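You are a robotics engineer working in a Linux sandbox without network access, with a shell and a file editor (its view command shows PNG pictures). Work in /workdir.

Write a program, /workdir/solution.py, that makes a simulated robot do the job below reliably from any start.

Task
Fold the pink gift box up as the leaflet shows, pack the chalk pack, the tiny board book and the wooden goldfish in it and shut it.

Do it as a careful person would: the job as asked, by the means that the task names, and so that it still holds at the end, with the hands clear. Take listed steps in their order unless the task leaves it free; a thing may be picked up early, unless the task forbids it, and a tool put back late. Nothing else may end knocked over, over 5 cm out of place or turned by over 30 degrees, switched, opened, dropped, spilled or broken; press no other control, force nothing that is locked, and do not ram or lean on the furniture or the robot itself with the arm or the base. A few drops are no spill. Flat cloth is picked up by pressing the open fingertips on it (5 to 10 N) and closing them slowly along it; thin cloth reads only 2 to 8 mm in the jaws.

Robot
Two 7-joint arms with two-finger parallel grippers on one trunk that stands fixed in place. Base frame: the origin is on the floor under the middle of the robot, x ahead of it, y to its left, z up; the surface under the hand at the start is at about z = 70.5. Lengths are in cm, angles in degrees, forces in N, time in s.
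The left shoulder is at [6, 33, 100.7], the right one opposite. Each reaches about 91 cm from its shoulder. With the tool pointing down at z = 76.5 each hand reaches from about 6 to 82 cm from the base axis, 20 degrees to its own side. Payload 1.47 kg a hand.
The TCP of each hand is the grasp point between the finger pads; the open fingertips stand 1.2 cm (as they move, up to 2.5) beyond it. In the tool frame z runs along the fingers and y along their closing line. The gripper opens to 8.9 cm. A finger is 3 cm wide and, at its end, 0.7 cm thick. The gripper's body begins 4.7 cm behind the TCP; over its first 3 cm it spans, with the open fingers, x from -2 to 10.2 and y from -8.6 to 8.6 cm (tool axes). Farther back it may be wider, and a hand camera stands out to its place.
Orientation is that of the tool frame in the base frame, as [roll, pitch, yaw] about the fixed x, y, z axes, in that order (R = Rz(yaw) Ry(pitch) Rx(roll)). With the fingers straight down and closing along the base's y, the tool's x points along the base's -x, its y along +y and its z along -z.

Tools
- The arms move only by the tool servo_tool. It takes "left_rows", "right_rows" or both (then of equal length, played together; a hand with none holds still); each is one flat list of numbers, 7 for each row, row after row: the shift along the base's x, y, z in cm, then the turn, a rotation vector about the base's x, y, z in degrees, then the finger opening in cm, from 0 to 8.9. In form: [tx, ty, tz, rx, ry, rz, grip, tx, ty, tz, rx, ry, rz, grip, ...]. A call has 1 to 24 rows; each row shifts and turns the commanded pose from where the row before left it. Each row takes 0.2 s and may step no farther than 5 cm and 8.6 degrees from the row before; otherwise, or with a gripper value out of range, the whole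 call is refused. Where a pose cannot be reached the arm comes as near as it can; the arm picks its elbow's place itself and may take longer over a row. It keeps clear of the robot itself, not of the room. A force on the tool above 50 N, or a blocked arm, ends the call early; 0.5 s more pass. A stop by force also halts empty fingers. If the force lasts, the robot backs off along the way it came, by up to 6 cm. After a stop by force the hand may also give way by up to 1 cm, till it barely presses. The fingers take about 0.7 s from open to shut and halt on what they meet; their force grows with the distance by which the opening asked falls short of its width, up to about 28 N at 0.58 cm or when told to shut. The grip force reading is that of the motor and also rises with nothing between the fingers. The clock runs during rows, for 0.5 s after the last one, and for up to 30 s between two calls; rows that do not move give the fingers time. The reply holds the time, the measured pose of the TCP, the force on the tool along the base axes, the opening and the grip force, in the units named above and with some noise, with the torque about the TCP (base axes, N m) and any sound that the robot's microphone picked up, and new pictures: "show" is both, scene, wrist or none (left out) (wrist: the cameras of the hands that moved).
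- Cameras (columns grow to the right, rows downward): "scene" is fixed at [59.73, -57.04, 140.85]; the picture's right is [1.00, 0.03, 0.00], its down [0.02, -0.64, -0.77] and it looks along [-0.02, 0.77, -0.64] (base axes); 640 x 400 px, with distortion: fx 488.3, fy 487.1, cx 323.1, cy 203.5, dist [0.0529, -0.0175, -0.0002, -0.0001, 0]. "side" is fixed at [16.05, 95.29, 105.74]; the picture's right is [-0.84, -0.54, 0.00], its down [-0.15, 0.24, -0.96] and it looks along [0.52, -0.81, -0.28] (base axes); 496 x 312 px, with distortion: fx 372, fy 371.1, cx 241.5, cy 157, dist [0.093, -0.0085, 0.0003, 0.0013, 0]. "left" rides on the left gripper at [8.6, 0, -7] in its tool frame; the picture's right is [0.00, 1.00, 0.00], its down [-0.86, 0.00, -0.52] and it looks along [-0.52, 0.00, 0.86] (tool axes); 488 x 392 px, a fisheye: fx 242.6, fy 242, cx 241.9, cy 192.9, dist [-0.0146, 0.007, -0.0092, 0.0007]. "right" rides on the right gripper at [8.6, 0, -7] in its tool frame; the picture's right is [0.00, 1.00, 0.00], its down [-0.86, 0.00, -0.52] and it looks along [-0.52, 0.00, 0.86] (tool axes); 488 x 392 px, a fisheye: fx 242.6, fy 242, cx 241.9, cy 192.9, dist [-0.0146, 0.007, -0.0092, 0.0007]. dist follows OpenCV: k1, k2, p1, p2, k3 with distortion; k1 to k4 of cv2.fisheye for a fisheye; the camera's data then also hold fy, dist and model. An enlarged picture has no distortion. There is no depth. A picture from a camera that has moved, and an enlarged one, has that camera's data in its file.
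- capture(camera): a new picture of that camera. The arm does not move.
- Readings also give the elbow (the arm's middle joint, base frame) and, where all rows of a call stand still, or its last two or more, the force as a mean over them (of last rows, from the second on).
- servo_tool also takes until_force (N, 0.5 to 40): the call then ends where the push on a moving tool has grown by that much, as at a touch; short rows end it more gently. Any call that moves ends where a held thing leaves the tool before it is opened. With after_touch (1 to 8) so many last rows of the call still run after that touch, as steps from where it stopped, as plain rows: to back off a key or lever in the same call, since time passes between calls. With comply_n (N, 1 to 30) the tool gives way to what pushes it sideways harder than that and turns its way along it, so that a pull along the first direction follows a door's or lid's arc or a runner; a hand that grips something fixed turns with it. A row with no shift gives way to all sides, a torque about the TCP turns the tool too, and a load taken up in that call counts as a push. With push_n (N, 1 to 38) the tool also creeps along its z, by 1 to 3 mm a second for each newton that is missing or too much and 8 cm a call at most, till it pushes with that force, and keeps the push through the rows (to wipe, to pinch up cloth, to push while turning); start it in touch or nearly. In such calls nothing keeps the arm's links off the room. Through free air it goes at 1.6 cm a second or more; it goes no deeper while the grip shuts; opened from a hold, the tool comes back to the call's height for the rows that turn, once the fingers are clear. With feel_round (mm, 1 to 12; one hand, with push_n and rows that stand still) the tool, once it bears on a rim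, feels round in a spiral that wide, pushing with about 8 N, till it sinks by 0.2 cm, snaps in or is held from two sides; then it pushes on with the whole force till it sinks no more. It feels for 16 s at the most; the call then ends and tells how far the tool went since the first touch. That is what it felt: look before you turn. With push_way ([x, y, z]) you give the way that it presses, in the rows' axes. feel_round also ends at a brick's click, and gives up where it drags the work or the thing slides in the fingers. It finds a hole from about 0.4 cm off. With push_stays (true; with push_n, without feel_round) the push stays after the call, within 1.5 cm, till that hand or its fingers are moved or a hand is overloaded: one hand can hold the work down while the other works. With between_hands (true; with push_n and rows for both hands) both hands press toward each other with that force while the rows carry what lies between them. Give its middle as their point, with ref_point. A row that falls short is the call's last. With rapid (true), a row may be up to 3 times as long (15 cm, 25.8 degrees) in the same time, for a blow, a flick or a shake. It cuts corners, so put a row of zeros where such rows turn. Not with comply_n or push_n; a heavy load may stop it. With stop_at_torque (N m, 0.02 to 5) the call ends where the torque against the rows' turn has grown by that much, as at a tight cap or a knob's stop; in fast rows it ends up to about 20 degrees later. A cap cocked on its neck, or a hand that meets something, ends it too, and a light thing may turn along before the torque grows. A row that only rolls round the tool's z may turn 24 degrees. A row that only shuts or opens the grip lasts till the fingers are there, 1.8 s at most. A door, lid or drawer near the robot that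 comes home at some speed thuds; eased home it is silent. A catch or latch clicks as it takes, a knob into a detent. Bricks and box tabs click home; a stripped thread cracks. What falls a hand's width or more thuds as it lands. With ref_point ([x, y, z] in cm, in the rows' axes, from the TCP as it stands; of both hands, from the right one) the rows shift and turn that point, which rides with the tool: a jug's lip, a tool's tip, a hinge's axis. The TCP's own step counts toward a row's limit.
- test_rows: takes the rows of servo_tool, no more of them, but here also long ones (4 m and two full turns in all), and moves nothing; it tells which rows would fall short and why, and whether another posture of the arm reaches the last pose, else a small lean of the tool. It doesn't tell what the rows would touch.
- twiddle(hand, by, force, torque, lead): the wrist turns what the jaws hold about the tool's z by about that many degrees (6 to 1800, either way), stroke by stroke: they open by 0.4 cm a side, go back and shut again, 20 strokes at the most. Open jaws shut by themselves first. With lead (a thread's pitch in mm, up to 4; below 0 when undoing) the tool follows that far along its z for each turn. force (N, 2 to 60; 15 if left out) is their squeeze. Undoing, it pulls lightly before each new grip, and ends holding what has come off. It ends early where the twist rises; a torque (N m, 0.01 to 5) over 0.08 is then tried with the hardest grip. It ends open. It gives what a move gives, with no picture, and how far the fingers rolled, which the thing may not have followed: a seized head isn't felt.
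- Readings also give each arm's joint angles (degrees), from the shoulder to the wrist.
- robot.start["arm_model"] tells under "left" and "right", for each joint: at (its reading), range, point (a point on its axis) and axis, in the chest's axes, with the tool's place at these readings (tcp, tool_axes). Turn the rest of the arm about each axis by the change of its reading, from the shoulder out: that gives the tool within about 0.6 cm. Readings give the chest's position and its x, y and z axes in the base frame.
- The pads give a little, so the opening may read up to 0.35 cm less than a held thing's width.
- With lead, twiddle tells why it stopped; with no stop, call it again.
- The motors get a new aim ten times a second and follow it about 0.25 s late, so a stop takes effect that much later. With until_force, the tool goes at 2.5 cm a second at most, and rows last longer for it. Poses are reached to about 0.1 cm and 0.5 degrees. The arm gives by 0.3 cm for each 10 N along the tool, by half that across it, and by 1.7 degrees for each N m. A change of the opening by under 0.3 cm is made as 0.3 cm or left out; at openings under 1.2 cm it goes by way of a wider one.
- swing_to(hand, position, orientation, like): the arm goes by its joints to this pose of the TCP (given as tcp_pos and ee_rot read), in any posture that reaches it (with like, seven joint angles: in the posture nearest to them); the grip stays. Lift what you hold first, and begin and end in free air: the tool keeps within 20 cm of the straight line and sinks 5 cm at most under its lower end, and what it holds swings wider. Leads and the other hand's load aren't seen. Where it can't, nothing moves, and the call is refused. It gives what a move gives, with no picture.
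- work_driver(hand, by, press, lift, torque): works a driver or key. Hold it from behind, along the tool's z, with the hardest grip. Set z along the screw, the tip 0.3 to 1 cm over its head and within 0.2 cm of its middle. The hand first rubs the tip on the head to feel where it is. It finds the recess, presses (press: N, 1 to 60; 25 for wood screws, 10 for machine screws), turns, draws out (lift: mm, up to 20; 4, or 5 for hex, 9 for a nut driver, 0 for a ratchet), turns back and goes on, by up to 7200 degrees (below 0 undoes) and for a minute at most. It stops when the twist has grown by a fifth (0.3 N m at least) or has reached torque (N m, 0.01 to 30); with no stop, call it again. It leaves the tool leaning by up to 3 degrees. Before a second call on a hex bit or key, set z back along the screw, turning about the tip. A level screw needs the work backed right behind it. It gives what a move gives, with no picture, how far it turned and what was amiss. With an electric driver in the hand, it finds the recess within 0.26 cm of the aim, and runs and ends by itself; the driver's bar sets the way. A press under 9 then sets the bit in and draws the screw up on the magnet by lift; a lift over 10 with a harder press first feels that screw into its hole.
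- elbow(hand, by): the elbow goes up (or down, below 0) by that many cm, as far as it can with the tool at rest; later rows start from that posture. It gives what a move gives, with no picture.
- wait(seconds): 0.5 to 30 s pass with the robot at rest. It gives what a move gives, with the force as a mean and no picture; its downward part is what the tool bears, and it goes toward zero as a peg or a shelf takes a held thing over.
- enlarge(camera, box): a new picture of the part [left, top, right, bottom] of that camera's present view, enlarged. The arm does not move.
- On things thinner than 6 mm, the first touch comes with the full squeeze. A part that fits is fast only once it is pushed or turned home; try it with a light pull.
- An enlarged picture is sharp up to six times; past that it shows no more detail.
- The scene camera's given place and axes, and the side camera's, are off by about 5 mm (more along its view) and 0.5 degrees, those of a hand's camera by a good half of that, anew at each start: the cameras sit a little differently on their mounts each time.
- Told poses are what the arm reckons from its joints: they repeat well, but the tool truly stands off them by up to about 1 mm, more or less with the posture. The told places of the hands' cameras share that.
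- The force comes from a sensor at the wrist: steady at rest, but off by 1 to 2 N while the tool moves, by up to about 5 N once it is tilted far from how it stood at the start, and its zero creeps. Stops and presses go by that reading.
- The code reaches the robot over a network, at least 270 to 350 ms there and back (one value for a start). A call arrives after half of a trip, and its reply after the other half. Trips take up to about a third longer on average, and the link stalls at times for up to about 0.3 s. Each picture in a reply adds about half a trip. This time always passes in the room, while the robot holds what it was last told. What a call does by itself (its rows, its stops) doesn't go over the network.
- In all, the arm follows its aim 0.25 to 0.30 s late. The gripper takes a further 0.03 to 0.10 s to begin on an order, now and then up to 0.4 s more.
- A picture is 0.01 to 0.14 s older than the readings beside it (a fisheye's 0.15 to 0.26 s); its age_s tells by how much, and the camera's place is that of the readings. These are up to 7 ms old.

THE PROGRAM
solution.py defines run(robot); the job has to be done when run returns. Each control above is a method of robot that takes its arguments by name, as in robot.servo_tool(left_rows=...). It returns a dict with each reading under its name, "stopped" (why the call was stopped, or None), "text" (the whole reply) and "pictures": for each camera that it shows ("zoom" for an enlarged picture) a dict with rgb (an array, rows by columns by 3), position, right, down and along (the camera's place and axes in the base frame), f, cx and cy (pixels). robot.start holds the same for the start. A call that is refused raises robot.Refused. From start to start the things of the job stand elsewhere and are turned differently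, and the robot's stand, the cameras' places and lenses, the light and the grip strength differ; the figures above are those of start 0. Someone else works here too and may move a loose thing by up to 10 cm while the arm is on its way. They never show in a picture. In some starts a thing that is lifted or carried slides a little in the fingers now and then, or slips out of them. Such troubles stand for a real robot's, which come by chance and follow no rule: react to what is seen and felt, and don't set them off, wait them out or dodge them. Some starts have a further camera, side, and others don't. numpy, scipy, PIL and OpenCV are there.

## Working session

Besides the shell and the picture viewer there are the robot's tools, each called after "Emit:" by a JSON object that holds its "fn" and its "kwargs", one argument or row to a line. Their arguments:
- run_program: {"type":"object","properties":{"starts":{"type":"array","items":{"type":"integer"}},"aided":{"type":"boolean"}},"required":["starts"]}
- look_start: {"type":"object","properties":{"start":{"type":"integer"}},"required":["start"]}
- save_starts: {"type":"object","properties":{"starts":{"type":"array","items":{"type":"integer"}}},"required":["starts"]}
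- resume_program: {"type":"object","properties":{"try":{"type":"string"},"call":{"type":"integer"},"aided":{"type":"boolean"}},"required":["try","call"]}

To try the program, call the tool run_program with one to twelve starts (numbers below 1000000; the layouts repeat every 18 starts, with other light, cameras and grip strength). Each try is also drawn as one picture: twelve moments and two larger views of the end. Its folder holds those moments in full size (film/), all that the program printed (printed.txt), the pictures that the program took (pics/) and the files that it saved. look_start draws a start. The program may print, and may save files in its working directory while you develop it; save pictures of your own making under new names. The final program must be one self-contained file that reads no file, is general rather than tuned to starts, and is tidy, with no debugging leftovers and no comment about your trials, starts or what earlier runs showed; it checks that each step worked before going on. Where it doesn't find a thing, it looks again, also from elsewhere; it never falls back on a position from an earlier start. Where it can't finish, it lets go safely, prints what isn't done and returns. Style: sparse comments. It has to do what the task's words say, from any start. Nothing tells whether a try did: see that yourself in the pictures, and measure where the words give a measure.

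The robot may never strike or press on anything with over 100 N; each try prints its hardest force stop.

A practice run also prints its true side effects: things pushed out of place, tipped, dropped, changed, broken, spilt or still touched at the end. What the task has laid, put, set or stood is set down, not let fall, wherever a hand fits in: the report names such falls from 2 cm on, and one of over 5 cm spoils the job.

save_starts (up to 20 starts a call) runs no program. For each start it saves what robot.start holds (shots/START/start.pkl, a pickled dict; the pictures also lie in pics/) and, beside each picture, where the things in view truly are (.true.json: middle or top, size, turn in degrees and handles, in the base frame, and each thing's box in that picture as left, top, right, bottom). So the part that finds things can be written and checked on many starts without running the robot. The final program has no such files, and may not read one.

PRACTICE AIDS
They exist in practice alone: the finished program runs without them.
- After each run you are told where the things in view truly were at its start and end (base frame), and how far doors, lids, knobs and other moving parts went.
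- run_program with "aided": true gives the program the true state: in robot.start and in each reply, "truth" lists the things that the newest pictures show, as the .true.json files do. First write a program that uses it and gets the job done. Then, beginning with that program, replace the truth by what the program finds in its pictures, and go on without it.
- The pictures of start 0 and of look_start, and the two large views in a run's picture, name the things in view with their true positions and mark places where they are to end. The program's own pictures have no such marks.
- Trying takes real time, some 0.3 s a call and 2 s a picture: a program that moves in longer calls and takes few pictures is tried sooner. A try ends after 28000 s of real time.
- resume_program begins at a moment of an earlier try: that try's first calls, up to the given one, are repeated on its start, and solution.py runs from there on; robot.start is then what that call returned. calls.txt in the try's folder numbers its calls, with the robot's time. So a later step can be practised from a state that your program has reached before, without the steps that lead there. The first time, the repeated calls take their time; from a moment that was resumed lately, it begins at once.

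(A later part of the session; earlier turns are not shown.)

```bash
cd /workdir && cat src/d_ops.py
```

```text
# ---------------------------------------------------------------- looking, holding and shifting the box

DOWN = [0, 0, -1]


class Bench:
    def __init__(self, robot):
        self.bot = Robot(robot)
        self.mounts = {s: np.zeros(6) for s in HAND}
        self.box = self.room = None
        self.before, self.seated, self.tolerated, self.caution = {}, set(), {}, 0.0
        self.holder, self.held_at, self.pressing = None, None, False

    def go(self, s, way, **options):
        return self.bot.move(s, self.box.world(way, s), **options)

    def glide(self, s, pose, **options):
        self.bot.glide(s, self.box.world([pose], s)[0], **options)

    def planned(self, s):
        p, R, grip = self.bot.aim(s)
        M = np.eye(3) if s > 0 else FLIP
        return M @ self.box.local(p), M @ self.box.axes.T @ R @ M, grip

    def reaches(self, s, way, box=None, margin=0.7):
        return not self.bot.arms[s].shortfall((box or self.box).world(way, s), margin).any()

    def enter(self, s, pose, by, side):
        """Brings the hand from free air to `by` short of the pose."""
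        far, near = porch(pose, by, side)
        way = self.box.world([far, near, pose], s)
        if self.holder is None and self.bot.crowding(-s, [self.bot.aim(-s)], way).any():
            self.stand_back(-s, way)
        self.glide(s, far)
        self.go(s, [near])

    def leave(self, s, by, side):
        far, near = porch(self.planned(s), by, side)
        self.go(s, [near], step=2.0)
        self.go(s, [far], step=3.5)
        self.bot.raise_elbow(s)

    def lift(self, s, by):
        self.bot.move(s, [shifted(self.bot.aim(s), by * Z)], step=0.5)

    # looking

    def views(self, *hands):
        self.bot.settle(*hands, show="wrist")
        return [View(self.bot.reading["pictures"][HAND[s]], self.mounts[s], self.bot.measured(-s)) for s in hands]

    def outlook(self, s, choices=USUAL, height=33.0, away=21.0, box=None, others=None):
        """The first of these sides from which the hand can look at the box with ease, clear of the other arm."""
        poses = (box or self.box).world([look_pose(around, height, away + more, askew)
                                         for more in (0, 8, 16) for around in choices for askew in (0, 30)], s)
        wound = np.abs([self.bot.arms[s].twist(p, R) for p, R, _ in poses]) - 135
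        crowded = self.bot.crowding(s, poses, others or [self.bot.aim(-s)])
        return poses[np.argmin(self.bot.arms[s].shortfall(poses, 2.0) + np.maximum(0, wound) / 10 + crowded)]

    def go_to_look(self, s, pose):
        """The pose is high above everything, so that an arm that falls short of it can change its posture there."""
        if np.linalg.norm(pose[0] - self.bot.aim(s)[0]) > 2.5:
            self.bot.play()
            try:
                self.bot.glide(s, pose)
                self.bot.play()
            except OutOfReach:
                if tips_of(self.bot.aim(s))[2] < TABLE + 20:
                    raise
            self.bot.straighten(s, pose)

    def stand_back(self, s, others, box=None):
        self.go_to_look(s, self.outlook(s, box=box, others=others + [self.bot.aim(-s)]))

    def survey(self):
        """Finds the blank and what lies round it, and calibrates the hands' cameras on the blank."""
        for x, y in ((54, 38), (46, 48), (62, 28), (54, 38)):
            for s in HAND:
                self.bot.glide(s, (vec(x, y if s > 0 else y - 55, TABLE + 37), tool(70 * s), 8.9), together=True)
            wide = self.views(1, -1)
            place = find_blank(wide)
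            if place is None:
                continue
            self.box, views = Box(*place), wide[:]
            for choices, height, away in (((65, 80, 50, 95), 23.0, 23.0), (USUAL, 33.0, 21.0)):
                for s in HAND:
                    self.bot.straighten(s)
                for s in HAND:
                    self.bot.glide(s, self.outlook(s, choices, height, away), together=True)
                views += self.views(1, -1)
            if calibrate(self.box, [Silhouette(view) for view in views], self.mounts) < 0.025:
                self.room = Room(wide, self.box.place)
                return wide
            for mount in self.mounts.values():
                mount[:] = 0
        raise Failed("the flat box isn't to be seen")

    def expect(self, angles):
        """What a step is to change; the next look starts from these angles and searches them anew."""
        self.before = {name: self.box.angles[name] for name in angles} | self.before
        self.box.angles.update(angles)

    def update(self, views):
        """Fits the box to new pictures; returns whether they show it."""
        silhouettes, angles = [Silhouette(view) for view in views], self.box.angles
        springy = ["lid", "flap"] + ["back"] * (len(self.seated) < 2) + ["front"] * (len(self.seated) < 2 and self.held_at is not CLAMP)
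        springy += [HAND[s] + " " + part for s in HAND if s not in self.seated for part in ("outer", "top", "inner")]
        loose = {name: 4 for name in springy if angles[name]} | dict.fromkeys(self.before, 25)
        box = fit_box(self.box, silhouettes, loose)
        if any(abs(box.angles[name] - angles[name]) > 9 for name in self.before):
            box = best_of([box, fit_box(Box(*self.box.place, angles | self.before), silhouettes, loose)], silhouettes)
        if max(silhouette.mismatch(box) for silhouette in silhouettes) > 0.025:
            box = best_of([box, fit_box(search_box(self.box, silhouettes), silhouettes, dict.fromkeys(loose, 25))], silhouettes)
            if max(silhouette.mismatch(box) for silhouette in silhouettes) > 0.06:
                return False
        self.box, self.before = box, {}
        return True

    def look(self):
        free = sorted((s for s in HAND if s != self.holder), key=lambda s: tips_of(self.bot.aim(s))[2])
        for choices, height in ((USUAL, 33.0), ((75, 60, 90, 45), 38.0), ((150, 165, 110, 200), 38.0)):
            for s in free:
                self.go_to_look(s, self.outlook(s, choices, height))
            if self.update(self.views(*free)):
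                return
        raise Failed("the box isn't to be seen")

    # holding

    def holds(self, s, hold):
        if self.holder == s and self.held_at is hold:
            return True
        self.let_go()
        return False

    def now_holding(self, s, hold):
        self.holder, self.held_at, meant = s, hold, self.planned(s)[0]
        self.look()
        if np.linalg.norm((self.planned(s)[0] - meant)[:2]) > 2.0:
            raise Failed("the box isn't where it was")

    def hold_down(self, s, hold, force):
        if self.holds(s, hold):
            return
        self.enter(s, shifted(hold.pose, 2 * Z), 2.5, hold.side)
        if self.go(s, [shifted(hold.pose, 2 * Z), shifted(hold.pose, 0.3 * Z)], step=1.0, until_force=8):
            raise Failed("the fingers meet something above the card")
        self.bot.stay(s, 10, push_n=force, push_way=DOWN, push_stays=True)
        slack = self.bot.force(s) * (1, 1, 0) / 35
        if np.linalg.norm(slack) > 0.05:
            self.bot.move(s, [shifted(self.bot.aim(s), slack)], rest=3, push_n=force, push_way=DOWN, push_stays=True)
        self.now_holding(s, hold)

    def pinch(self, s, pose, opening, side):
        """Takes a panel by its faces; the pose's own opening is its thickness."""
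        self.enter(s, opened(pose, opening), 7, side)
        if self.go(s, [opened(pose, opening)], step=1.5, until_force=8):
            raise Failed("the fingers meet something on their way in")
        self.bot.grip(s, pose[2] + 1.1, step=0.6)
        self.bot.grip(s, 0.0)
        self.bot.stay(s, 1)
        if not -0.2 < self.bot.pose(s)[2] - pose[2] < 0.4:
            raise Failed("the card isn't between the fingers")

    def clamp(self, s, hold):
        if self.holds(s, hold):
            return
        angles = self.box.angles
        pose = lid_grip(angles["back"], angles["lid"], 35) if hold is LID_CLAMP else hold.pose
        self.pinch(s, pose, hold.opening + 0.15 * min(20, abs(90 - angles["front"])), hold.side)
        if hold is CLAMP:
            angles["front"] = 90
        self.now_holding(s, hold)

    def press(self):
        if not self.pressing:
            self.bot.stay(self.holder, 7, push_n=9, push_way=DOWN, push_stays=True)
        self.pressing = True

    def ease(self):
        """Takes the downward push off without letting go."""
        if self.pressing:
            self.lift(self.holder, 0.03 * max(0, self.bot.force(self.holder)[2]) + 0.05)
            self.bot.settle(self.holder)
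        self.pressing = False

    def let_go(self):
        s, hold = self.holder, self.held_at
        if s is None:
            return
        self.ease()
        self.holder = self.held_at = None
        if hold.opening:
            self.bot.grip(s, 4.0)
            self.leave(s, 8, hold.side)
        else:
            self.lift(s, 1.5)
            self.leave(s, 4, hold.side)
            self.bot.settle(s)

    def retreat(self):
        """Takes both hands off the box, whatever they were doing."""
        self.bot.carrying = False
        for s in sorted(HAND, key=lambda s: s == self.holder):
            for back in (8, 0):
                try:
                    self.back_off(s, back)
                    break
                except Failed:
                    self.bot.sent[s] = self.bot.measured(s)
            if tips_of(self.bot.measured(s))[2] > TABLE + 20:
                self.bot.straighten(s)

    def back_off(self, s, by):
        if s == self.holder:
            self.let_go()
        elif tips_of(self.bot.pose(s))[2] < TABLE + HIGH - 1:
            width = self.bot.pose(s)[2]
            if self.bot.aim(s)[2] < width - 0.1:
                self.bot.grip(s, min(8.9, width + 2.5))
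            self.leave(s, by, ABOVE)
        self.bot.settle(s)

    # shifting

    def plan(self, needs, sides, slack=0.0):
        """The working side and the place to which the box has to go first, if any."""
        now, outline = self.box.place, self.box.outline()

        def lack(s, place):
            reach = needs.lack_of_reach(s, place[None], self.bot.arms, self.caution)
            return (needs.lack_of_room(s, place[None], self.room, 0) + 3 * reach)[0]

        here = {s: lack(s, now) for s in sides}
        if min(here.values()) <= self.tolerated.get((needs, sides), 0) + slack:
            return min(sides, key=here.get), None
        places = np.array([(self.room.edge + x, y, yaw) for x in np.arange(1.5, 15) for y in range(4, 42, 2) for yaw in range(-48, 55, 6)])
        least = min(0.8, self.room.clearance(self.box.point(outline)).min())
        crowded = sum(np.maximum(0, wanted - self.room.clearance(placed(outline, now + (places - now) * f)).min(1))
                      for f, wanted in ((0.25, least), (0.5, least), (0.75, least), (1, 2.0)))
        effort = np.linalg.norm(places[:, :2] - now[:2], axis=1) / 20 + (abs(places[:, 2] - now[2]) + abs(places[:, 2] - 5)) / 80
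        best = (np.inf, None, None)
        for s in sides:
            cost = effort + 0.5 * sides.index(s) + 5 * (crowded + needs.lack_of_room(s, places, self.room, 1))
            for batch in np.array_split(np.argsort(cost)[:1600], 20):
                if cost[batch[0]] >= best[0]:
                    break
                total = cost[batch] + 5 * needs.lack_of_reach(s, places[batch], self.bot.arms, 1 + self.caution)
                if total.min() < best[0]:
                    best = (total.min(), s, places[batch[total.argmin()]])
        _, s, goal = best
        there = lack(s, goal)
        self.tolerated[needs, sides] = there + 0.5 * (there > 0)
        arrived = np.abs((goal - now) / (0.7, 0.7, 3)).max() < 1
        return s, goal if there < here[s] - 0.1 and not arrived else None

    def bring(self, needs, *sides):
        """Shifts the box to where both hands can do a step; returns the side that is to work."""
        for slack in (0, 0.2, 0.7, 1.5):
            s, goal = self.plan(needs, sides, slack)
            if goal is None:
                return s
            if self.box.angles["front"] < 60:
                self.drag(goal)
            else:
                usual = SIDE_CLAMP if len(self.seated) == 2 else CLAMP
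                options = [(self.holder, self.held_at)] + [(-s, hold) for hold in needs.holds] + [(1, usual), (-1, usual)]
                able = ((h, hold) for h, hold in options
                        if h and hold.opening and all(self.reaches(h, entered([hold.pose], 8, hold.side), box) for box in (self.box, Box(*goal))))
                self.clamp(*next(able, (1, usual)))
                self.ease()
                self.take_along(goal, step=0.7, turn=1.8)
            self.look()
        raise Failed("the box doesn't go where it is needed")

    def take_along(self, goal, **options):
        """The holding hand takes the box to the goal, turning it early; the other one keeps out of the way."""
        s, start = self.holder, self.box.place
        way = [Box(*(start + (goal - start) * (f, f, min(1, 2 * f)))).world([self.planned(s)], s)[0] for f in span(0, 1, 0.25)[1:]]
        self.stand_back(-s, way, Box(*goal))
        self.bot.move(s, way, **options)
        self.box.place = goal

    def drag(self, goal):
        """Where four panels meet, the fingertips can turn the flat blank, too; they slip a little and go beyond the goal."""
        self.let_go()
        self.hold_down(1, DRAG, 12)
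        way = goal - self.box.place
        beyond = np.r_[way[:2] * (0.25 + 0.4 / max(1.0, np.linalg.norm(way[:2]))), 0.3 * way[2]]
        self.take_along(goal + beyond, step=0.9, turn=3, rest=2, push_n=12, push_way=DOWN, push_stays=True)
        self.box.place = goal


# ---------------------------------------------------------------- the steps of the job

# Where across the box each toy is let down, and where the first two are pushed: just clear of the lid's wings.
SLOTS = {"chalk pack": 2.9, "tiny board book": -2.4, "wooden goldfish": 0.65}
ASIDE = {"chalk pack": 4.85, "tiny board book": -4.05}


class Job(Bench):
    def __init__(self, robot):
        super().__init__(robot)
        self.toys, self.packed, self.shutter = {}, {}, None

    def angle(self, *parts, side=None):
        return sum(self.box.angles[HAND[side] + " " + part if side else part] for part in parts)

    def expect_side(self, s, **angles):
        self.expect({HAND[s] + " " + part.replace("_", " "): angle for part, angle in angles.items()})

    def fold_front(self):
        s = self.bring(FOR_FRONT, -1, 1)
        self.hold_down(-s, HOLD_MIDDLE, 22)
        first = max(0, self.angle("front") - 20)
        outside = shifted(front_way(first), -2 * U)
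        self.expect({"front": 81})
        self.enter(s, outside, 2, LOW)
        self.go(s, [outside] + [front_way(a) for a in span(first, 148, 6)], step=0.8, rest=2)
        self.bot.wait(4)
        self.go(s, [front_way(a) for a in span(148, 68, 10)], step=1.2)
        self.leave(s, 5, LOW)

    def prise_lid(self, force):
        """Lifts the lid by friction on its wing's edge until its crease keeps a bend."""
        def push(lid):
            return dict(push_n=force, push_way=(self.box.axes @ (-rot(-lid * V) @ WING_OUTWARD * (1, s, 1))).tolist())

        s = self.bring(FOR_BACK, 1, -1)
        self.hold_down(-s, HOLD_MIDDLE, 22)
        beside = prise_way(0, -0.8)
        self.enter(s, shifted(beside, 0.7 * Z), 0, LOW)
        if not self.go(s, [shifted(beside, -0.8 * Z)], step=0.15, until_force=2.5):
            raise Failed("the fingers don't find the table")
        off = (self.planned(s)[0] - beside[0])[2] * Z - 0.03 * Z
        self.expect({"lid": 13})
        self.go(s, [shifted(prise_way(0, past), off) for past in (-0.8, 0.3)], step=0.2)
        self.bot.stay(s, 6, **push(0))
        self.bot.sent[s] = self.box.world([prise_way(0, 0.3)], s)[0]
        for lid in (0, 17, 34):
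            self.go(s, [prise_way(lid + more, 0.3) for more in (8.5, 17)], step=0.3, **push(lid + 8.5))
            if np.linalg.norm(self.bot.force(s)) < 2:
                break
        self.go(s, [shifted(self.planned(s), 3.5 * WING_OUTWARD)], step=0.6)
        self.leave(s, 0, LOW + 4 * Z)

    def lift_back(self):
        s = self.bring(FOR_BACK, 1, -1)
        self.hold_down(-s, HOLD_FLOOR, 22)
        back, lid = self.angle("back"), self.angle("lid")
        way = [back_lift_way(a, lid + min(20, (a - back) * 4 / 3)) for a in span(back, 63, 3)]
        outside = shifted(way[0], 2.5 * V)
        self.expect({"back": 27, "lid": 16})
        self.enter(s, shifted(outside, 1.5 * Z), 0, LOW)
        self.go(s, [outside, way[0]], step=0.5)
        self.go(s, way, step=1.6, rest=2)
        self.go(s, way[:len(way) // 4:-2], step=2.2)
        self.go(s, [shifted(self.planned(s), 5 * V)])
        self.leave(s, 0, LOW + 9 * Z)

    def push_back(self, top):
        """First by the flap's edge, where the fingers get behind; once the wall stands, low down and far over."""
        s = self.bring(FOR_BACK, 1, -1)
        self.hold_down(-s, HOLD_SIDE, 26)
        back, lid = self.angle("back"), self.angle("lid")
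        if back < 60:
            keys = [(back, lid, 23.5, 0), (60, lid + 15, 24.0, 0), (98, lid + 15, 24.0, 0), (112, lid + 6, 16, 6)]
        else:
            keys = [(back, lid, 12, max(15, 115 - back - lid)), (100, lid, 12, 15)]
        way = [back_way(*key) for key in between(keys + [(122, lid, 12, 10), (top, lid - 6, 11.6, 5)], 7)]
        self.expect({"back": 86, "lid": lid})
        entry = back_entry(back, lid) if back < 60 else shifted(way[0], 3 * U)
        self.enter(s, entry, 0, LOW + 6 * Z if back < 40 else ABOVE)
        self.go(s, [entry], step=2.0)
        self.go(s, way, step=1.6, rest=2)
        self.bot.wait(10)
        self.go(s, [back_way(*key) for key in between([(top, lid - 6, 11.6, 5), (110, lid, 12, 10), (68, lid, 12, 24)], 5)], step=1.3)
        self.leave(s, 0, ABOVE)

    def steady(self, needs, *sides):
        s = self.bring(needs, *sides)
        self.clamp(-s, *needs.holds)
        self.press()
        return s

    def unfolded_ears(self, s):
        return [wall for wall in ("back", "front") if self.angle(wall + " ear", side=s) < 76]

    def fold_ears(self, s, top):
        self.steady(FOR_EARS, s)
        for wall in self.unfolded_ears(s):
            lean, first = self.angle(wall), self.angle(wall + " ear", side=s) - 20
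            self.expect({HAND[s] + " " + wall + " ear": 89, "back": self.angle("back")})
            self.enter(s, ear_way(wall, lean, first), 7, BESIDE)
            self.go(s, [ear_way(wall, lean, first)], step=1.5)
            self.go(s, [ear_way(wall, lean, b) for b in span(first, top, 9)], step=0.8, rest=8)
            self.go(s, [ear_way(wall, lean, b) for b in span(top, 65, 14)], step=1.2)
            self.leave(s, 8, BESIDE)

    def square_lid(self, more):
        """Stands the back wall upright and straightens the lid, so that neither is in the side wall's way."""
        s = self.steady(FOR_SQUARING, 1, -1)
        now = self.angle("back"), self.angle("lid")
        over = 98 + more * (now[0] < 82), -20 - more * (sum(now) > 92)
        self.expect({"back": 84, "lid": -2})
        self.pinch(s, lid_grip(*now), 7.0, ABOVE)
        self.go(s, [opened(lid_grip(*key, slant=12 + more), 0.0) for key in between([now, over], 10)], step=0.5, turn=2.5, rest=12)
        self.go(s, [opened(lid_grip(88, -3), 0.0)], step=0.5, turn=2.5, rest=1)
        self.bot.grip(s, 5.0)
        self.leave(s, 9, ABOVE)

    def raise_side(self, s):
        """The holding hand tips the box, so that the other one gets a finger under the side."""
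        self.steady(FOR_SIDE, s)
        a, b = self.angle("outer", side=s), self.angle("top", "inner", side=s)
        keys = [key for key in SIDE_KEYS if key[0] > a + 5]
        way = [side_way(*key) for key in between([(a - 8, b, 2.0)] * (a > 12) + keys, 7)]
        self.expect_side(s, outer=50, top=42, inner=12)
        if a <= 12:
            self.ease()
            level, pivot = self.planned(-s), (9.0 if self.angle("outer", side=-s) > 60 else 20.8) * V
            tip = rot(-np.degrees(2.9 / (20.8 + pivot[1])) * U)
            self.go(-s, [(pivot + tip @ (level[0] - pivot), tip @ level[1], 0.0)], step=0.3, turn=1)
        self.enter(s, shifted(way[0], V), 5, BESIDE)
        self.go(s, [shifted(way[0], V), way[0]], step=0.9)
        if a <= 12:
            self.go(-s, [level], step=0.3, turn=1)
            self.press()
        self.go(s, way, step=0.9)
        self.go(s, [shifted(self.planned(s), vec(0, v, 5)) for v in (3, 14)], step=1.5)
        self.leave(s, 0, BESIDE)

    def lock_side(self, s, attempt):
        """Rolls the inner wall over the ears; while the fingers hold the double wall, the palm presses its tabs home."""
        self.steady(FOR_SIDE, s)
        a, b = self.angle("outer", side=s), self.angle("top", "inner", side=s) + 3
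        standing, clicks = a > 80 and b > 160, self.bot.clicks
        self.expect_side(s, outer=90, top=88, inner=92)
        if standing:
            self.enter(s, opened(side_fork_way(90, 180), 3.2), 6, BESIDE)
            self.go(s, [opened(side_fork_way(90, 180), 3.2)], step=1.0)
        else:
            keys = [(a - 25, min(b, 60)), (a, min(b, 60)), (90, 75)]
            self.enter(s, side_fork_way(*keys[0]), 5, BESIDE)
            self.go(s, [side_fork_way(*key) for key in between(keys)], step=0.8)
            self.go(s, [side_fork_way(90, x) for x in span(75, 165, 4.5)], step=0.45)
        for _ in range(4):
            caught = self.bot.clicks > clicks + 1
            for x in (172, 180):
                self.go(s, [side_fork_way(90, x)], rest=2)
            self.bot.stay(s, 15, push_n=26 + 2 * attempt, push_way=DOWN)
            self.lift(s, 1.4)
            self.bot.grip(s, 2.2)
            self.bot.settle(s)
            if caught:
                break
        self.bot.grip(s, 3.0)
        self.leave(s, 8, BESIDE)
        if self.bot.clicks > clicks + 1 or standing and attempt > 1:
            self.seated.add(s)
            self.box.angles.update({HAND[s] + " top": 90, HAND[s] + " inner": 90, "back": 89})
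            self.before = {HAND[s] + " outer": a}

    def fold_wing(self, s, top):
        self.bring(FOR_WING, s)
        self.clamp(-s, LID_CLAMP)
        back, lid, first = self.angle("back"), self.angle("lid"), self.angle("wing", side=s) - 25
        self.expect_side(s, wing=91)
        self.enter(s, wing_way(back, lid, first), 7, BESIDE)
        self.go(s, [wing_way(back, lid, first)], step=1.5)
        self.go(s, [wing_way(back, lid, b) for b in span(first, top, 9)], step=0.8, rest=12)
        self.go(s, [wing_way(back, lid, b) for b in span(top, 65, 14)], step=1.2)
        self.leave(s, 8, BESIDE)
        self.go_to_look(s, self.outlook(s))
        self.let_go()

    def bend_flap(self, top):
        s = self.steady(FOR_FLAP, -1, 1)
        back, lid, now = self.angle("back"), self.angle("lid"), self.angle("flap")
        self.expect({"flap": 47, "lid": lid})
        self.pinch(s, flap_grip(back, lid, now), 6.0, BESIDE)
        self.go(s, [opened(flap_grip(back, lid, f), 0.0) for f in span(now, top, 5)], turn=5.5, rest=10)
        self.go(s, [opened(flap_grip(back, lid, f), 0.0) for f in span(top, top - 44, 7)])
        self.bot.grip(s, 2.0)
        self.leave(s, 9, BESIDE)

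    def back_up(self, s):
        """The fingers stand behind the back wall, so that the box can't give way."""
        self.let_go()
        self.look()
        self.enter(s, shifted(BACKING.pose, 2 * U), 6, BESIDE)
        self.go(s, [shifted(BACKING.pose, 2 * U), shifted(BACKING.pose, 0.6 * U)], step=1.5)
        self.go(s, [BACKING.pose], step=0.3)
        self.now_holding(s, BACKING)

    def tuck(self, s, more):
        """Brings the lid down with its flap held in, until the flap is inside the front wall."""
        self.back_up(-s)
        lid, flap = self.angle("lid"), self.angle("flap")
        keys = bending_keys(lid, flap)
        keys += [np.add(key, (more * (key[0] > 70), more, 0, 0)) for key in TUCK_KEYS if key[0] > keys[-1][0] + 3]
        way = [tuck_way(*key) for key in between(keys, 4)]
        self.expect({"flap": 97, "lid": 80})
        self.enter(s, way[0], 4.5, ABOVE)
        self.go(s, [backed(way[0], 1.2)], step=1.5)
        self.go(s, way, step=0.45, turn=3.5, rest=1)
        self.go(s, [lid_way(*key) for key in between(LID_KEYS, 5)], step=0.45, turn=3.5, rest=2)
        self.lift(s, 1.5)
        self.leave(s, 0, ABOVE)

    def press_lid(self, s, force):
        self.let_go()
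        self.expect({"flap": 88, "lid": 91})
        self.enter(s, shifted(LID_PRESS, 4 * Z), 0, ABOVE)
        self.go(s, [shifted(LID_PRESS, -0.3 * Z)], step=0.3, until_force=force - 1)
        self.bot.stay(s, 10, push_n=force, push_way=DOWN)
        self.lift(s, 2)
        self.leave(s, 0, ABOVE)

    def tucked(self):
        return self.angle("lid") > 70 and self.angle("flap") > 70

    def shut(self, attempt):
        """Once the lid is coming down, nothing is left to take the box by, and it stays where it is."""
        if self.angle("lid") < 20 or self.shutter is None:
            self.shutter = self.bring(FOR_SHUTTING, 1, -1)
        if not self.tucked():
            self.tuck(self.shutter, min(3, 1.5 * attempt))
            self.look()
        if self.tucked():
            self.press_lid(self.shutter, 10 + 2 * attempt)
```

```bash
cd /workdir && cat src/e_main.py src/z_dev.py
```

```text
    def spot_toy(self, toy, view):
        near = (self.room.from_tray < 12) | (np.linalg.norm(GROUND[..., :2] - self.box.place[:2], axis=-1) < 32)
        place = find_toy(toy, view, TRAY, near & (self.room.from_things > 0.5))
        if place is not None:
            self.toys[toy] = place
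        return place

    def seek_toy(self, toy):
        """Looks where the toy was last, then over the tray and on the way to the box."""
        tray, beside = self.room.tray[:2], self.box.point(-18 * V)[:2]
        last, behind = self.toys.get(toy, tray)[:2], (180, 200, 160)
        for spot, choices in ((last, USUAL), (last, behind), (tray, USUAL), (beside, USUAL), (beside, behind),
                              (tray + (10, 0), behind), (tray - (0, 12), behind), (self.box.place[:2], behind)):
            self.go_to_look(-1, self.outlook(-1, choices, box=Box(*spot, 0)))
            if self.spot_toy(toy, *self.views(-1)) is not None:
                return
        raise Failed("the %s isn't to be seen" % toy)

    def grasp_for(self, toy):
        """The best pose across the toy's width, with its lean and depth; it leans toward its camera side only."""
        (length, width, height), (x, y, yaw, *_), arm = TOYS[toy], self.toys[toy], self.bot.arms[-1]
        floor = TRAY if self.room.from_tray[cells(vec(x, y))] < 0 else TABLE
        body = np.array([(10.4, 0, -8), (0, 8.6, -6), (0, -8.6, -6), (0, 0, -20)])
        options = []
        for lean in (10, 20, 30):
            depth = 1.28 - 1.6 * sind(lean) - 0.3 * (toy not in ASIDE)
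            for side in yaw + np.arange(0, 360, 90 if length == width else 180):
                pose = tips_at(vec(x, y, floor + height - depth), tool(side, lean, side), width)
                near_box = np.maximum(0, ((8, 15, 24) - np.abs(self.box.local(pose[0] + body @ pose[1].T))).min(1)).max()
                fingers = pose[0] + np.outer((1, -1), pose[1][:, 1]) * (width / 2 + 1.2)
                crowded = sum(np.maximum(0, 1.6 + other[4] / 2 - np.linalg.norm(fingers[:, :2] - other[:2], axis=1)).max()
                              for name, other in self.toys.items() if name != toy and name not in self.packed)
                short = arm.shortfall([pose, shifted(pose, 6 * Z)] + self.box.world([stow_pose(0.9, 0, 1.2, lean, width)])).max()
                turned = np.linalg.norm(rotvec(pose[1] @ self.bot.aim(-1)[1].T)) > 30
                effort = 0.25 * turned + lean / 100 + abs(arm.twist(*pose[:2]) - 60) / 2000
                options.append((short + near_box + crowded + effort, lean, depth, pose))
        return min(options, key=lambda option: option[0])[1:]

    def take(self, toy):
        """Where glare hides the toy from close above, a fresh look from afar has to do."""
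        bot, width, sought = self.bot, TOYS[toy][1], toy not in self.toys
        if sought:
            self.seek_toy(toy)
        for _ in range(8):
            bot.glide(-1, opened(shifted(self.grasp_for(toy)[2], 6 * Z), width + 2.4))
            bot.raise_elbow(-1)
            sought = self.spot_toy(toy, *self.views(-1)) is None and not sought
            if sought:
                self.seek_toy(toy)
                continue
            lean, depth, pose = self.grasp_for(toy)
            if np.linalg.norm(pose[0] + 6 * Z - bot.aim(-1)[0]) > 1.2 or np.linalg.norm(rotvec(pose[1] @ bot.aim(-1)[1].T)) > 12:
                continue
            wide = opened(pose, width + 1.7)
            bot.move(-1, [shifted(wide, 2.2 * Z)], step=1.5)
            if bot.move(-1, [wide], step=0.4, until_force=5):
                self.lift(-1, 0.2)
            short = (bot.aim(-1)[0] - pose[0])[2]
            if short < 0.8:
                bot.grip(-1, width - 0.6, step=0.5)
                if abs(bot.pose(-1)[2] - width + 0.1) < 0.42:
                    return lean, depth - short
                bot.grip(-1, min(8.9, max(width, bot.pose(-1)[2]) + 1.7))
            self.lift(-1, 2)
        raise Failed("the fingers don't get hold of the " + toy)

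    def stow(self, toy, lean, depth):
        """Carries the toy low and round to the box's right side, then over its wall and down."""
        bot, (_, width, height), v = self.bot, TOYS[toy], SLOTS[toy]
        taken, clear = bot.aim(-1), 1.1 * (toy not in ASIDE)

        def at(u, v, z):
            pose = self.box.world([stow_pose(u, v, z, lean, width)])[0]
            unwind = rot(min(0, 150 - bot.arms[-1].twist(*pose[:2]) % 360) * (v < -10) * Z)
            return opened(tips_at(tips_of(pose), unwind @ pose[1], width), taken[2])

        bot.carrying = True
        bot.move(-1, [shifted(taken, 1.5 * Z), shifted(taken, 3.2 * Z)], step=0.7)
        bot.move(-1, [shifted(bot.aim(-1), min(0, tips_of(self.planned(-1))[1] - 27) * self.box.axes[:, 1])], step=2.0)
        bot.glide(-1, at(-1, -27, 4.4))
        bot.raise_elbow(-1)
        if not self.update(self.views(1)):
            raise Failed("the box isn't to be seen")
        low = CARD + height - depth + clear
        bot.move(-1, [at(-1, -18, 4.4), at(-1, -15, 8.2), at(-1, v, 8.2)], step=2.0)
        for u in (0.7, -0.1):
            bot.move(-1, [at(u, v, 7.6)], step=1.0)
            if not bot.move(-1, [at(u, v, low + 0.6)], step=0.5, until_force=4):
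                bot.move(-1, [at(u, v, low - 0.3 * (not clear))], step=0.15, until_force=3)
            if tips_of(bot.pose(-1))[2] - TABLE < 4.6:
                break
        else:
            raise Failed("the %s doesn't go down into the box" % toy)
        bot.carrying = False
        bot.grip(-1, width + 0.6)
        self.lift(-1, 2)

    def put_back(self, taken):
        """Sets a toy that is still in the fingers down where it was taken, or as near to there as the arm gets."""
        bot = self.bot
        if bot.pose(-1)[2] > bot.aim(-1)[2] + 0.15:
            with suppress(OutOfReach):
                self.lift(-1, max(0, TABLE + 9 - tips_of(bot.aim(-1))[2]))
                bot.glide(-1, shifted(taken, 7 * Z))
                bot.play()
            bot.move(-1, [shifted(bot.aim(-1), (taken[0] - bot.aim(-1)[0]) * Z)], step=0.4, until_force=4)

    def push_aside(self, toy):
        """Near a wall there is no room for the fingers, so a toy is pushed there."""
        now, goal, side = self.packed[toy], ASIDE[toy], np.sign(ASIDE[toy])

        def at(v, gap, height):
            return stow_pose(0.7, side * (TOYS[toy][1] / 2 + 0.65 + gap) - v, height, 10, 0.0)

        if not 0.5 < side * (goal - now) < 4.5:
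            return
        self.rise_inside()
        self.go(-1, [at(now, 0.7, 8), at(now, 0.7, 2.8)], step=1.5)
        if not self.go(-1, [at(now, 0.7, 1.5)], step=0.4, until_force=4):
            self.go(-1, [at(goal, 0, 1.5)], step=0.25, rest=2)
            self.go(-1, [at(goal, 0.4, 1.5)])
        self.lift(-1, 2)
        self.rise_inside()

    def rise_inside(self):
        """Takes the right hand to where it looks down into the box."""
        if np.abs(tips_of(self.planned(-1))[:2]).max() < 6:
            self.go(-1, [shifted(self.planned(-1), max(0, 9 - tips_of(self.planned(-1))[2]) * Z), PEEK], step=2.0)
        else:
            self.stand_back(1, self.box.world([PEEK]))
            self.glide(-1, shifted(PEEK, 14 * V))
            self.go(-1, [PEEK])

    def toys_inside(self, view):
        floor = footprint([rectangle(10.8, 16.2)], self.box.place, 0.5)
        found = {toy: find_toy(toy, view, TABLE + CARD, floor) for toy in TOYS}
        return {toy: self.box.local(vec(*place[:2], TABLE))[1] for toy, place in found.items() if place is not None}

    def look_inside(self, toy):
        self.rise_inside()
        views = self.views(-1, 1)
        if not self.update(views[1:]):
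            self.go(-1, [shifted(PEEK, 22 * V)])
            self.look()
            self.rise_inside()
            views = self.views(-1)
        self.packed = self.toys_inside(views[0])
        for aside in (5.5, -5.5):
            if toy not in self.packed:
                self.go(-1, [shifted(PEEK, aside * V)])
                self.packed |= self.toys_inside(*self.views(-1))

    def pack(self, toy):
        if self.holder or self.plan(FOR_PACKING, (-1,))[1] is not None:
            self.bring(FOR_PACKING, -1)
            self.let_go()
        self.stand_back(1, self.box.world([PEEK]))
        for other in ASIDE:
            if other in self.packed:
                self.push_aside(other)
        if tips_of(self.planned(-1))[1] < 15 and tips_of(self.planned(-1))[2] < 20:
            self.go(-1, [shifted(self.planned(-1), (20 - tips_of(self.planned(-1))[1]) * V)], step=4.0)
        elif tips_of(self.planned(-1))[2] > 20:
            self.bot.straighten(-1, limit=20)
        grasp = self.take(toy)
        taken = self.bot.aim(-1)
        try:
            self.stow(toy, *grasp)
        except Failed:
            self.put_back(taken)
            raise

    def work(self, what, done, step, look=None):
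        """Repeats a step, told how often it has been tried, until a look shows that it is done."""
        self.caution, troubled = 0.0, False
        for attempt in range(6):
            try:
                if troubled:
                    self.retreat()
                    self.look()
                    if look:
                        look()
                    troubled = False
                if done():
                    return
                if attempt < 5:
                    step(attempt)
                    (look or self.look)()
            except Failed as why:
                print("%s: %s" % (what, why))
                troubled = True
                if isinstance(why, OutOfReach) or "blocked" in str(why):
                    self.caution += 0.7
                    self.tolerated.clear()
        raise Failed("couldn't " + what)

    def fold_side(self, s):
        def angle(*parts):
            return self.angle(*parts, side=s)

        self.work("square the lid", lambda: self.angle("back") > 81 and self.angle("back", "lid") < 94, lambda n: self.square_lid(4 * n))
        self.work("raise the %s wall" % HAND[s], lambda: angle("outer") > 35 and angle("top", "inner") > 36, lambda n: self.raise_side(s))
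        self.work("lock the %s wall" % HAND[s], lambda: s in self.seated and angle("outer") > 82, lambda n: self.lock_side(s, n))

    def do(self):
        angle, work = self.angle, self.work
        for view in self.survey():
            for toy in TOYS:
                self.spot_toy(toy, view)
        work("fold the front wall", lambda: angle("front") > 70, lambda n: self.fold_front())
        work("lift the lid", lambda: angle("lid") > 8 or angle("back") > 18, lambda n: self.prise_lid(8.5 + 1.5 * n))
        work("lift the back wall", lambda: angle("back") > 18, lambda n: self.lift_back())
        work("fold the back wall", lambda: angle("back") > 80, lambda n: self.push_back(148 + 3 * n))
        for s in (-1, 1):
            work("straighten the lid", lambda: angle("lid") < 10, lambda n: self.square_lid(4 * n))
            work("fold the %s ears" % HAND[s], lambda: not self.unfolded_ears(s), lambda n: self.fold_ears(s, 160 + 3 * n))
        for s in (1, -1):
            self.fold_side(s)
        for toy in TOYS:
            work("pack the " + toy, lambda: toy in self.packed, lambda n: self.pack(toy), lambda: self.look_inside(toy))
        self.go(-1, [shifted(self.planned(-1), 14 * V)])
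        self.look()
        for s in (-1, 1):
            work("fold the %s wing" % HAND[s], lambda: angle("wing", side=s) > 84, lambda n: self.fold_wing(s, 162 + 4 * n))
        work("bend the flap", lambda: angle("flap") > 36, lambda n: self.bend_flap(93 + 8 * n))
        work("shut the lid", lambda: self.tucked() and angle("lid") > 86, self.shut)


def run(robot):
    job = Job(robot)
    try:
        job.do()
    except Failed as why:
        print("Not done:", why)
        job.retreat()


import builtins, pickle, sys, time, traceback
_LOG, _TRACE = open("log.txt", "w"), open("trace.txt", "w")
np.set_printoptions(precision=2, suppress=True, linewidth=200)
def note(*a): builtins.print(*a, file=_LOG, flush=True); builtins.print(*a, file=_TRACE, flush=True)
def trace(*a): builtins.print(*a, file=_TRACE, flush=True)
print = note
NAMES = {"front wall": "front", "back wall": "back", "tuck flap": "flap"}
def _name(t):
    n = t["name"][14:]
    return NAMES.get(n, n).replace(" outer wall", " outer").replace(" inner wall", " inner").replace(" wall top", " top").replace("lid wing", "wing")
def true_angles(T): return {_name(t): t["now"] for t in T.values() if "now" in t and "gift" in t["name"]}
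def abbr(k): return "".join(w[0] for w in k.split()) if " " in k else k
def short(A, least=2.5): return " ".join("%s=%.0f" % (abbr(k), v) for k, v in sorted(A.items()) if abs(v) > least)
def true_place(T):
    b = T.get("pink gift box")
    if b is None: return None
    yaw = wrap(b["yaw"] + 90); c = np.array(b["centre"][:2]); num = 0; den = 25.
    for n, p in (("front wall", (-5.4, 0)), ("back wall", (5.4, 0)), ("left outer wall", (0, 8.83)), ("right outer wall", (0, -8.83))):
        t = T.get("pink gift box " + n)
        if t: w = np.dot(p, p); num += w * wrap(azimuth(np.array(t["pivot"][:2]) - c) - azimuth(p) - yaw); den += w
    return vec(*c, yaw + num / den)
CALLS, TRUTH, WATCH, LOOKS, MODE, JOB, BASE, STOP = [0], {}, set(), [0], {"net": True, "save": True, "limit": 1400, "tries": 4, "q": True}, [], {}, set()
def _caller():
    f = sys._getframe(1); names = []
    while f:
        n = f.f_code.co_name
        if (n in Job.__dict__ or n in Bench.__dict__) and not n.startswith("_") and n not in ("do", "work", "fold_side", "go", "glide"): names.append("%s:%d" % (n, f.f_lineno) if not names else n)
        f = f.f_back
    return "/".join(names[::-1]) or "-"
def _scene(bot):
    if "truth" not in bot.api.start: return {}
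    CALLS[0] += 1
    return {t["name"]: t for t in bot.api.capture(camera="scene").get("truth", [])}
_call = Robot.call
def _logged(self, control, **a):
    before = self.reading; r = _call(self, control, **a); CALLS[0] += 1; n = CALLS[0]
    if r.get("pictures"):
        TRUTH.clear(); TRUTH.update({t["name"]: t for t in r.get("truth", [])})
        for p in r["pictures"].values(): p["n"] = n
    ex = [l for l in r["text"].split("\n") if l.strip() and not l.startswith(("left_", "right_", "t:", "chest", "left joints", "right joints", "stopped", "picture", "Picture", "stops so far"))]
    who = _caller()
    if ex and control != "elbow": note("   !", n, who, [e[:130] for e in ex])
    if r.get("stopped") and ("until_force" not in a or "limit" in r["stopped"]) and "left the tool" not in r["stopped"]: note("   stopped", n, who, r["stopped"][:110])
    if control == "elbow": trace("   elbow", n, who, a["hand"], round(a["by"]), np.round(before[a["hand"] + "_joint angles"]).astype(int), np.round(r[a["hand"] + "_joint angles"]).astype(int), "%.1fs" % (r["t"] - before["t"])); ex = []
    if control == "swing_to": note("   swing", n, who, a["hand"], (np.array(a["like"]) - before[a["hand"] + "_joint angles"]).round().astype(int))
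    if JOB and JOB[0].box is not None:
        B = JOB[0].box; parts = []
        for s, h in HAND.items():
            if h + "_rows" in a or control != "servo_tool" or JOB[0].holder == s:
                F = vec(*r.get(h + "_mean force", r[h + "_wrist_force"])) @ B.axes
                parts.append("%s%s %s F%s w%.2f" % (h[0].upper(), len(a.get(h + "_rows", ())) // 7, B.local(tips_of(self.measured(s))).round(2), F.round(0).astype(int), self.measured(s)[2]) + (" q%s" % np.round(r[h + "_joint angles"]).astype(int).tolist()).replace(", ", ",") * (h + "_rows" in a and MODE["q"]))
        extra = ""
        if any(w in who for w in WATCH) and control == "servo_tool":
            T = _scene(self); tp = true_place(T)
            extra = "| %s | d %s" % (short({k: v + 1e-9 for k, v in true_angles(T).items() if abs(v - BASE.get(k, 0)) > 1.5}, 0), None if tp is None else (tp - B.place).round(1))
        trace("    ", n, "t%.0f" % r["t"], who, " ".join(parts), {k: v for k, v in a.items() if k in ("until_force", "push_n")} or "", "STOP" if r.get("stopped") else "", extra)
    return r
Robot.call = _logged
_init = Job.__init__
def _logged_init(self, robot): _init(self, robot); JOB.append(self)
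Job.__init__ = _logged_init
def _dump(self, views, prior, T):
    if not MODE["save"]: return
    pickle.dump(dict(views=[({k: v for k, v in w.picture.items() if k != "rgb"}, [s for s in HAND if self.mounts[s] is w.mount][0], w.other_hand) for w in views], truth=T, prior=prior,
                     mounts=self.mounts, result=(self.box.place, dict(self.box.angles)), who=_caller(), n=CALLS[0]), open("look%03d.pkl" % LOOKS[0], "wb"))
_update = Bench.update
def _logged_update(self, views):
    LOOKS[0] += 1; T = dict(TRUTH); T = _scene(self.bot) | T; tp, A = true_place(T), true_angles(T)
    prior = (self.box.place.copy(), dict(self.box.angles), dict(self.before), set(self.seated), self.held_at is CLAMP)
    t = time.process_time(); ok = _update(self, views); t = time.process_time() - t
    _dump(self, views, prior, T)
    got = self.box.angles
    shown = " ".join("%s=%.0f%s" % (abbr(k), v, "(%.0f)" % A[k] if k in A else "") for k, v in sorted(got.items()) if abs(A.get(k, v) - BASE.get(k, 0)) > 2.5 or k in prior[2] or abs(A.get(k, v) - v) > 6)
    err = "" if tp is None else "err %s" % (self.box.place - tp).round(2)
    if MODE["net"] and tp is not None:
        off = {k: v for k, v in A.items() if k in got and abs(got[k] - v) > 10 and not (k[-3:] == "ear" and k.split()[0] in [HAND[s] for s in self.seated])}
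        if off or not ok or np.abs((self.box.place - tp) / (0.6, 0.6, 2.5)).max() > 1:
            err += " NET %s" % list(off); self.box.place = tp; self.box.angles.update(off); self.before = {}; ok = True
    note(" look", LOOKS[0], "n", CALLS[0], self.box.place.round(1), "d", (self.box.place - prior[0]).round(1), shown, err, "" if ok else "UNSEEN", "%.1fs" % t)
    BASE.update(got); BASE.update(A)
    return ok
Bench.update = _logged_update
_work = Job.work
def _state(self):
    if MODE["save"]: pickle.dump({k: v for k, v in self.__dict__.items() if k not in ("bot", "room", "tolerated", "box", "held_at")} | {"box": self.box.__dict__, "sent": self.bot.sent, "queue": self.bot.queue,
        "held": [k for k, v in globals().items() if v is self.held_at and k.isupper()]}, open("state%04d.pkl" % CALLS[0], "wb"))
def _logged_work(self, what, done, step, look=None):
    def logged(n):
        if self.bot.reading["t"] > MODE["limit"] or n >= MODE["tries"]: raise SystemExit
        note("#", what, n, "n", CALLS[0], "t", self.bot.reading["t"]); _state(self); step(n)
    if what in STOP: raise SystemExit
    if RESUME and what != RESUME[2]: return
    RESUME.clear()
    _work(self, what, done, logged, look)
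Job.work = _logged_work
_plan = Bench.plan
def _logged_plan(self, needs, sides, *a):
    t = time.process_time(); s, goal = _plan(self, needs, sides, *a); t = time.process_time() - t
    if goal is not None or t > 1:
        g = self.box.place if goal is None else goal
        note("  plan", [k for k, v in globals().items() if v is needs][0], s, goal, "lack", needs.lack_of_room(s, g[None], self.room, 0).round(1), needs.lack_of_reach(s, g[None], self.bot.arms, 0).round(1), "%.1fs" % t)
    return s, goal
Bench.plan = _logged_plan
_calibrate = calibrate
def calibrate(box, silhouettes, mounts):
    prior = box.place.copy(); t = time.process_time(); m = _calibrate(box, silhouettes, mounts); t = time.process_time() - t
    T = dict(TRUTH); T = _scene(JOB[0].bot) | T; tp = true_place(T); _dump(JOB[0], [s.view for s in silhouettes], (prior,), T)
    note("calibrate %.3f" % m, box.place, "" if tp is None else "err %s" % (box.place - tp), mounts[1], mounts[-1], "%.1fs" % t, [(*t["centre"][:2], t["yaw"] % 180) for t in T.values() if "tray" in t["name"]])
    TRUTH.update(T)
    return m
_survey = Bench.survey
def _logged_survey(self):
    r = _survey(self)
    note("survey edge", self.room.edge, "tray", self.room.tray, "things cm2", (self.room.from_things == 0).sum() / 16)
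    if MODE["save"]: pickle.dump((self.room.__dict__, {k: self.bot.api.start[k] for k in ("arm_model", "chest position")}), open("room.pkl", "wb"))
    return r
Bench.survey = _logged_survey
_find_toy = find_toy
def find_toy(toy, view, floor, where):
    r = _find_toy(toy, view, floor, where); t = TRUTH.get(toy)
    if r is not None or t and floor == TRAY: (trace if r is None or t is None or np.linalg.norm(r[:2] - t["centre"][:2]) < .4 else note)("  toy", toy, "n", view.picture.get("n"), r, t and (t["centre"], round(t["yaw"] % 180)))
    return r
_run = run
RESUME = []
def _resume(robot):
    d, n, _ = RESUME; d = "/workdir/runs/" + d
    room, model = pickle.load(open(d + "/room.pkl", "rb")); S = pickle.load(open(d + "/state%04d.pkl" % n, "rb"))
    for k, v in model.items(): robot.start.setdefault(k, v)
    pickle.dump((room, model), open("room.pkl", "wb"))
    def survey(self):
        self.room = Room.__new__(Room); self.room.__dict__.update(room); self.box = Box(0, 0, 0); self.box.__dict__.update(S.pop("box"))
        self.bot.sent, self.bot.queue, held = S.pop("sent"), S.pop("queue"), S.pop("held")
        self.__dict__.update(S); self.held_at = globals()[held[0]] if self.holder and held else LID_CLAMP if self.holder else None
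        CALLS[0] = n; BASE.update(self.box.angles)
        return []
    Bench.survey = survey
    go, look = Bench.go, Bench.look
    Bench.go = lambda self, *a, **k: None if RESUME else go(self, *a, **k)
    Bench.look = lambda self: None if RESUME else look(self)
def run(robot):
    try: RESUME and _resume(robot); _run(robot)
    except SystemExit: note("exit")
    except Exception: note(traceback.format_exc())
    note("END n", CALLS[0], "t", JOB[0].bot.reading["t"])
```

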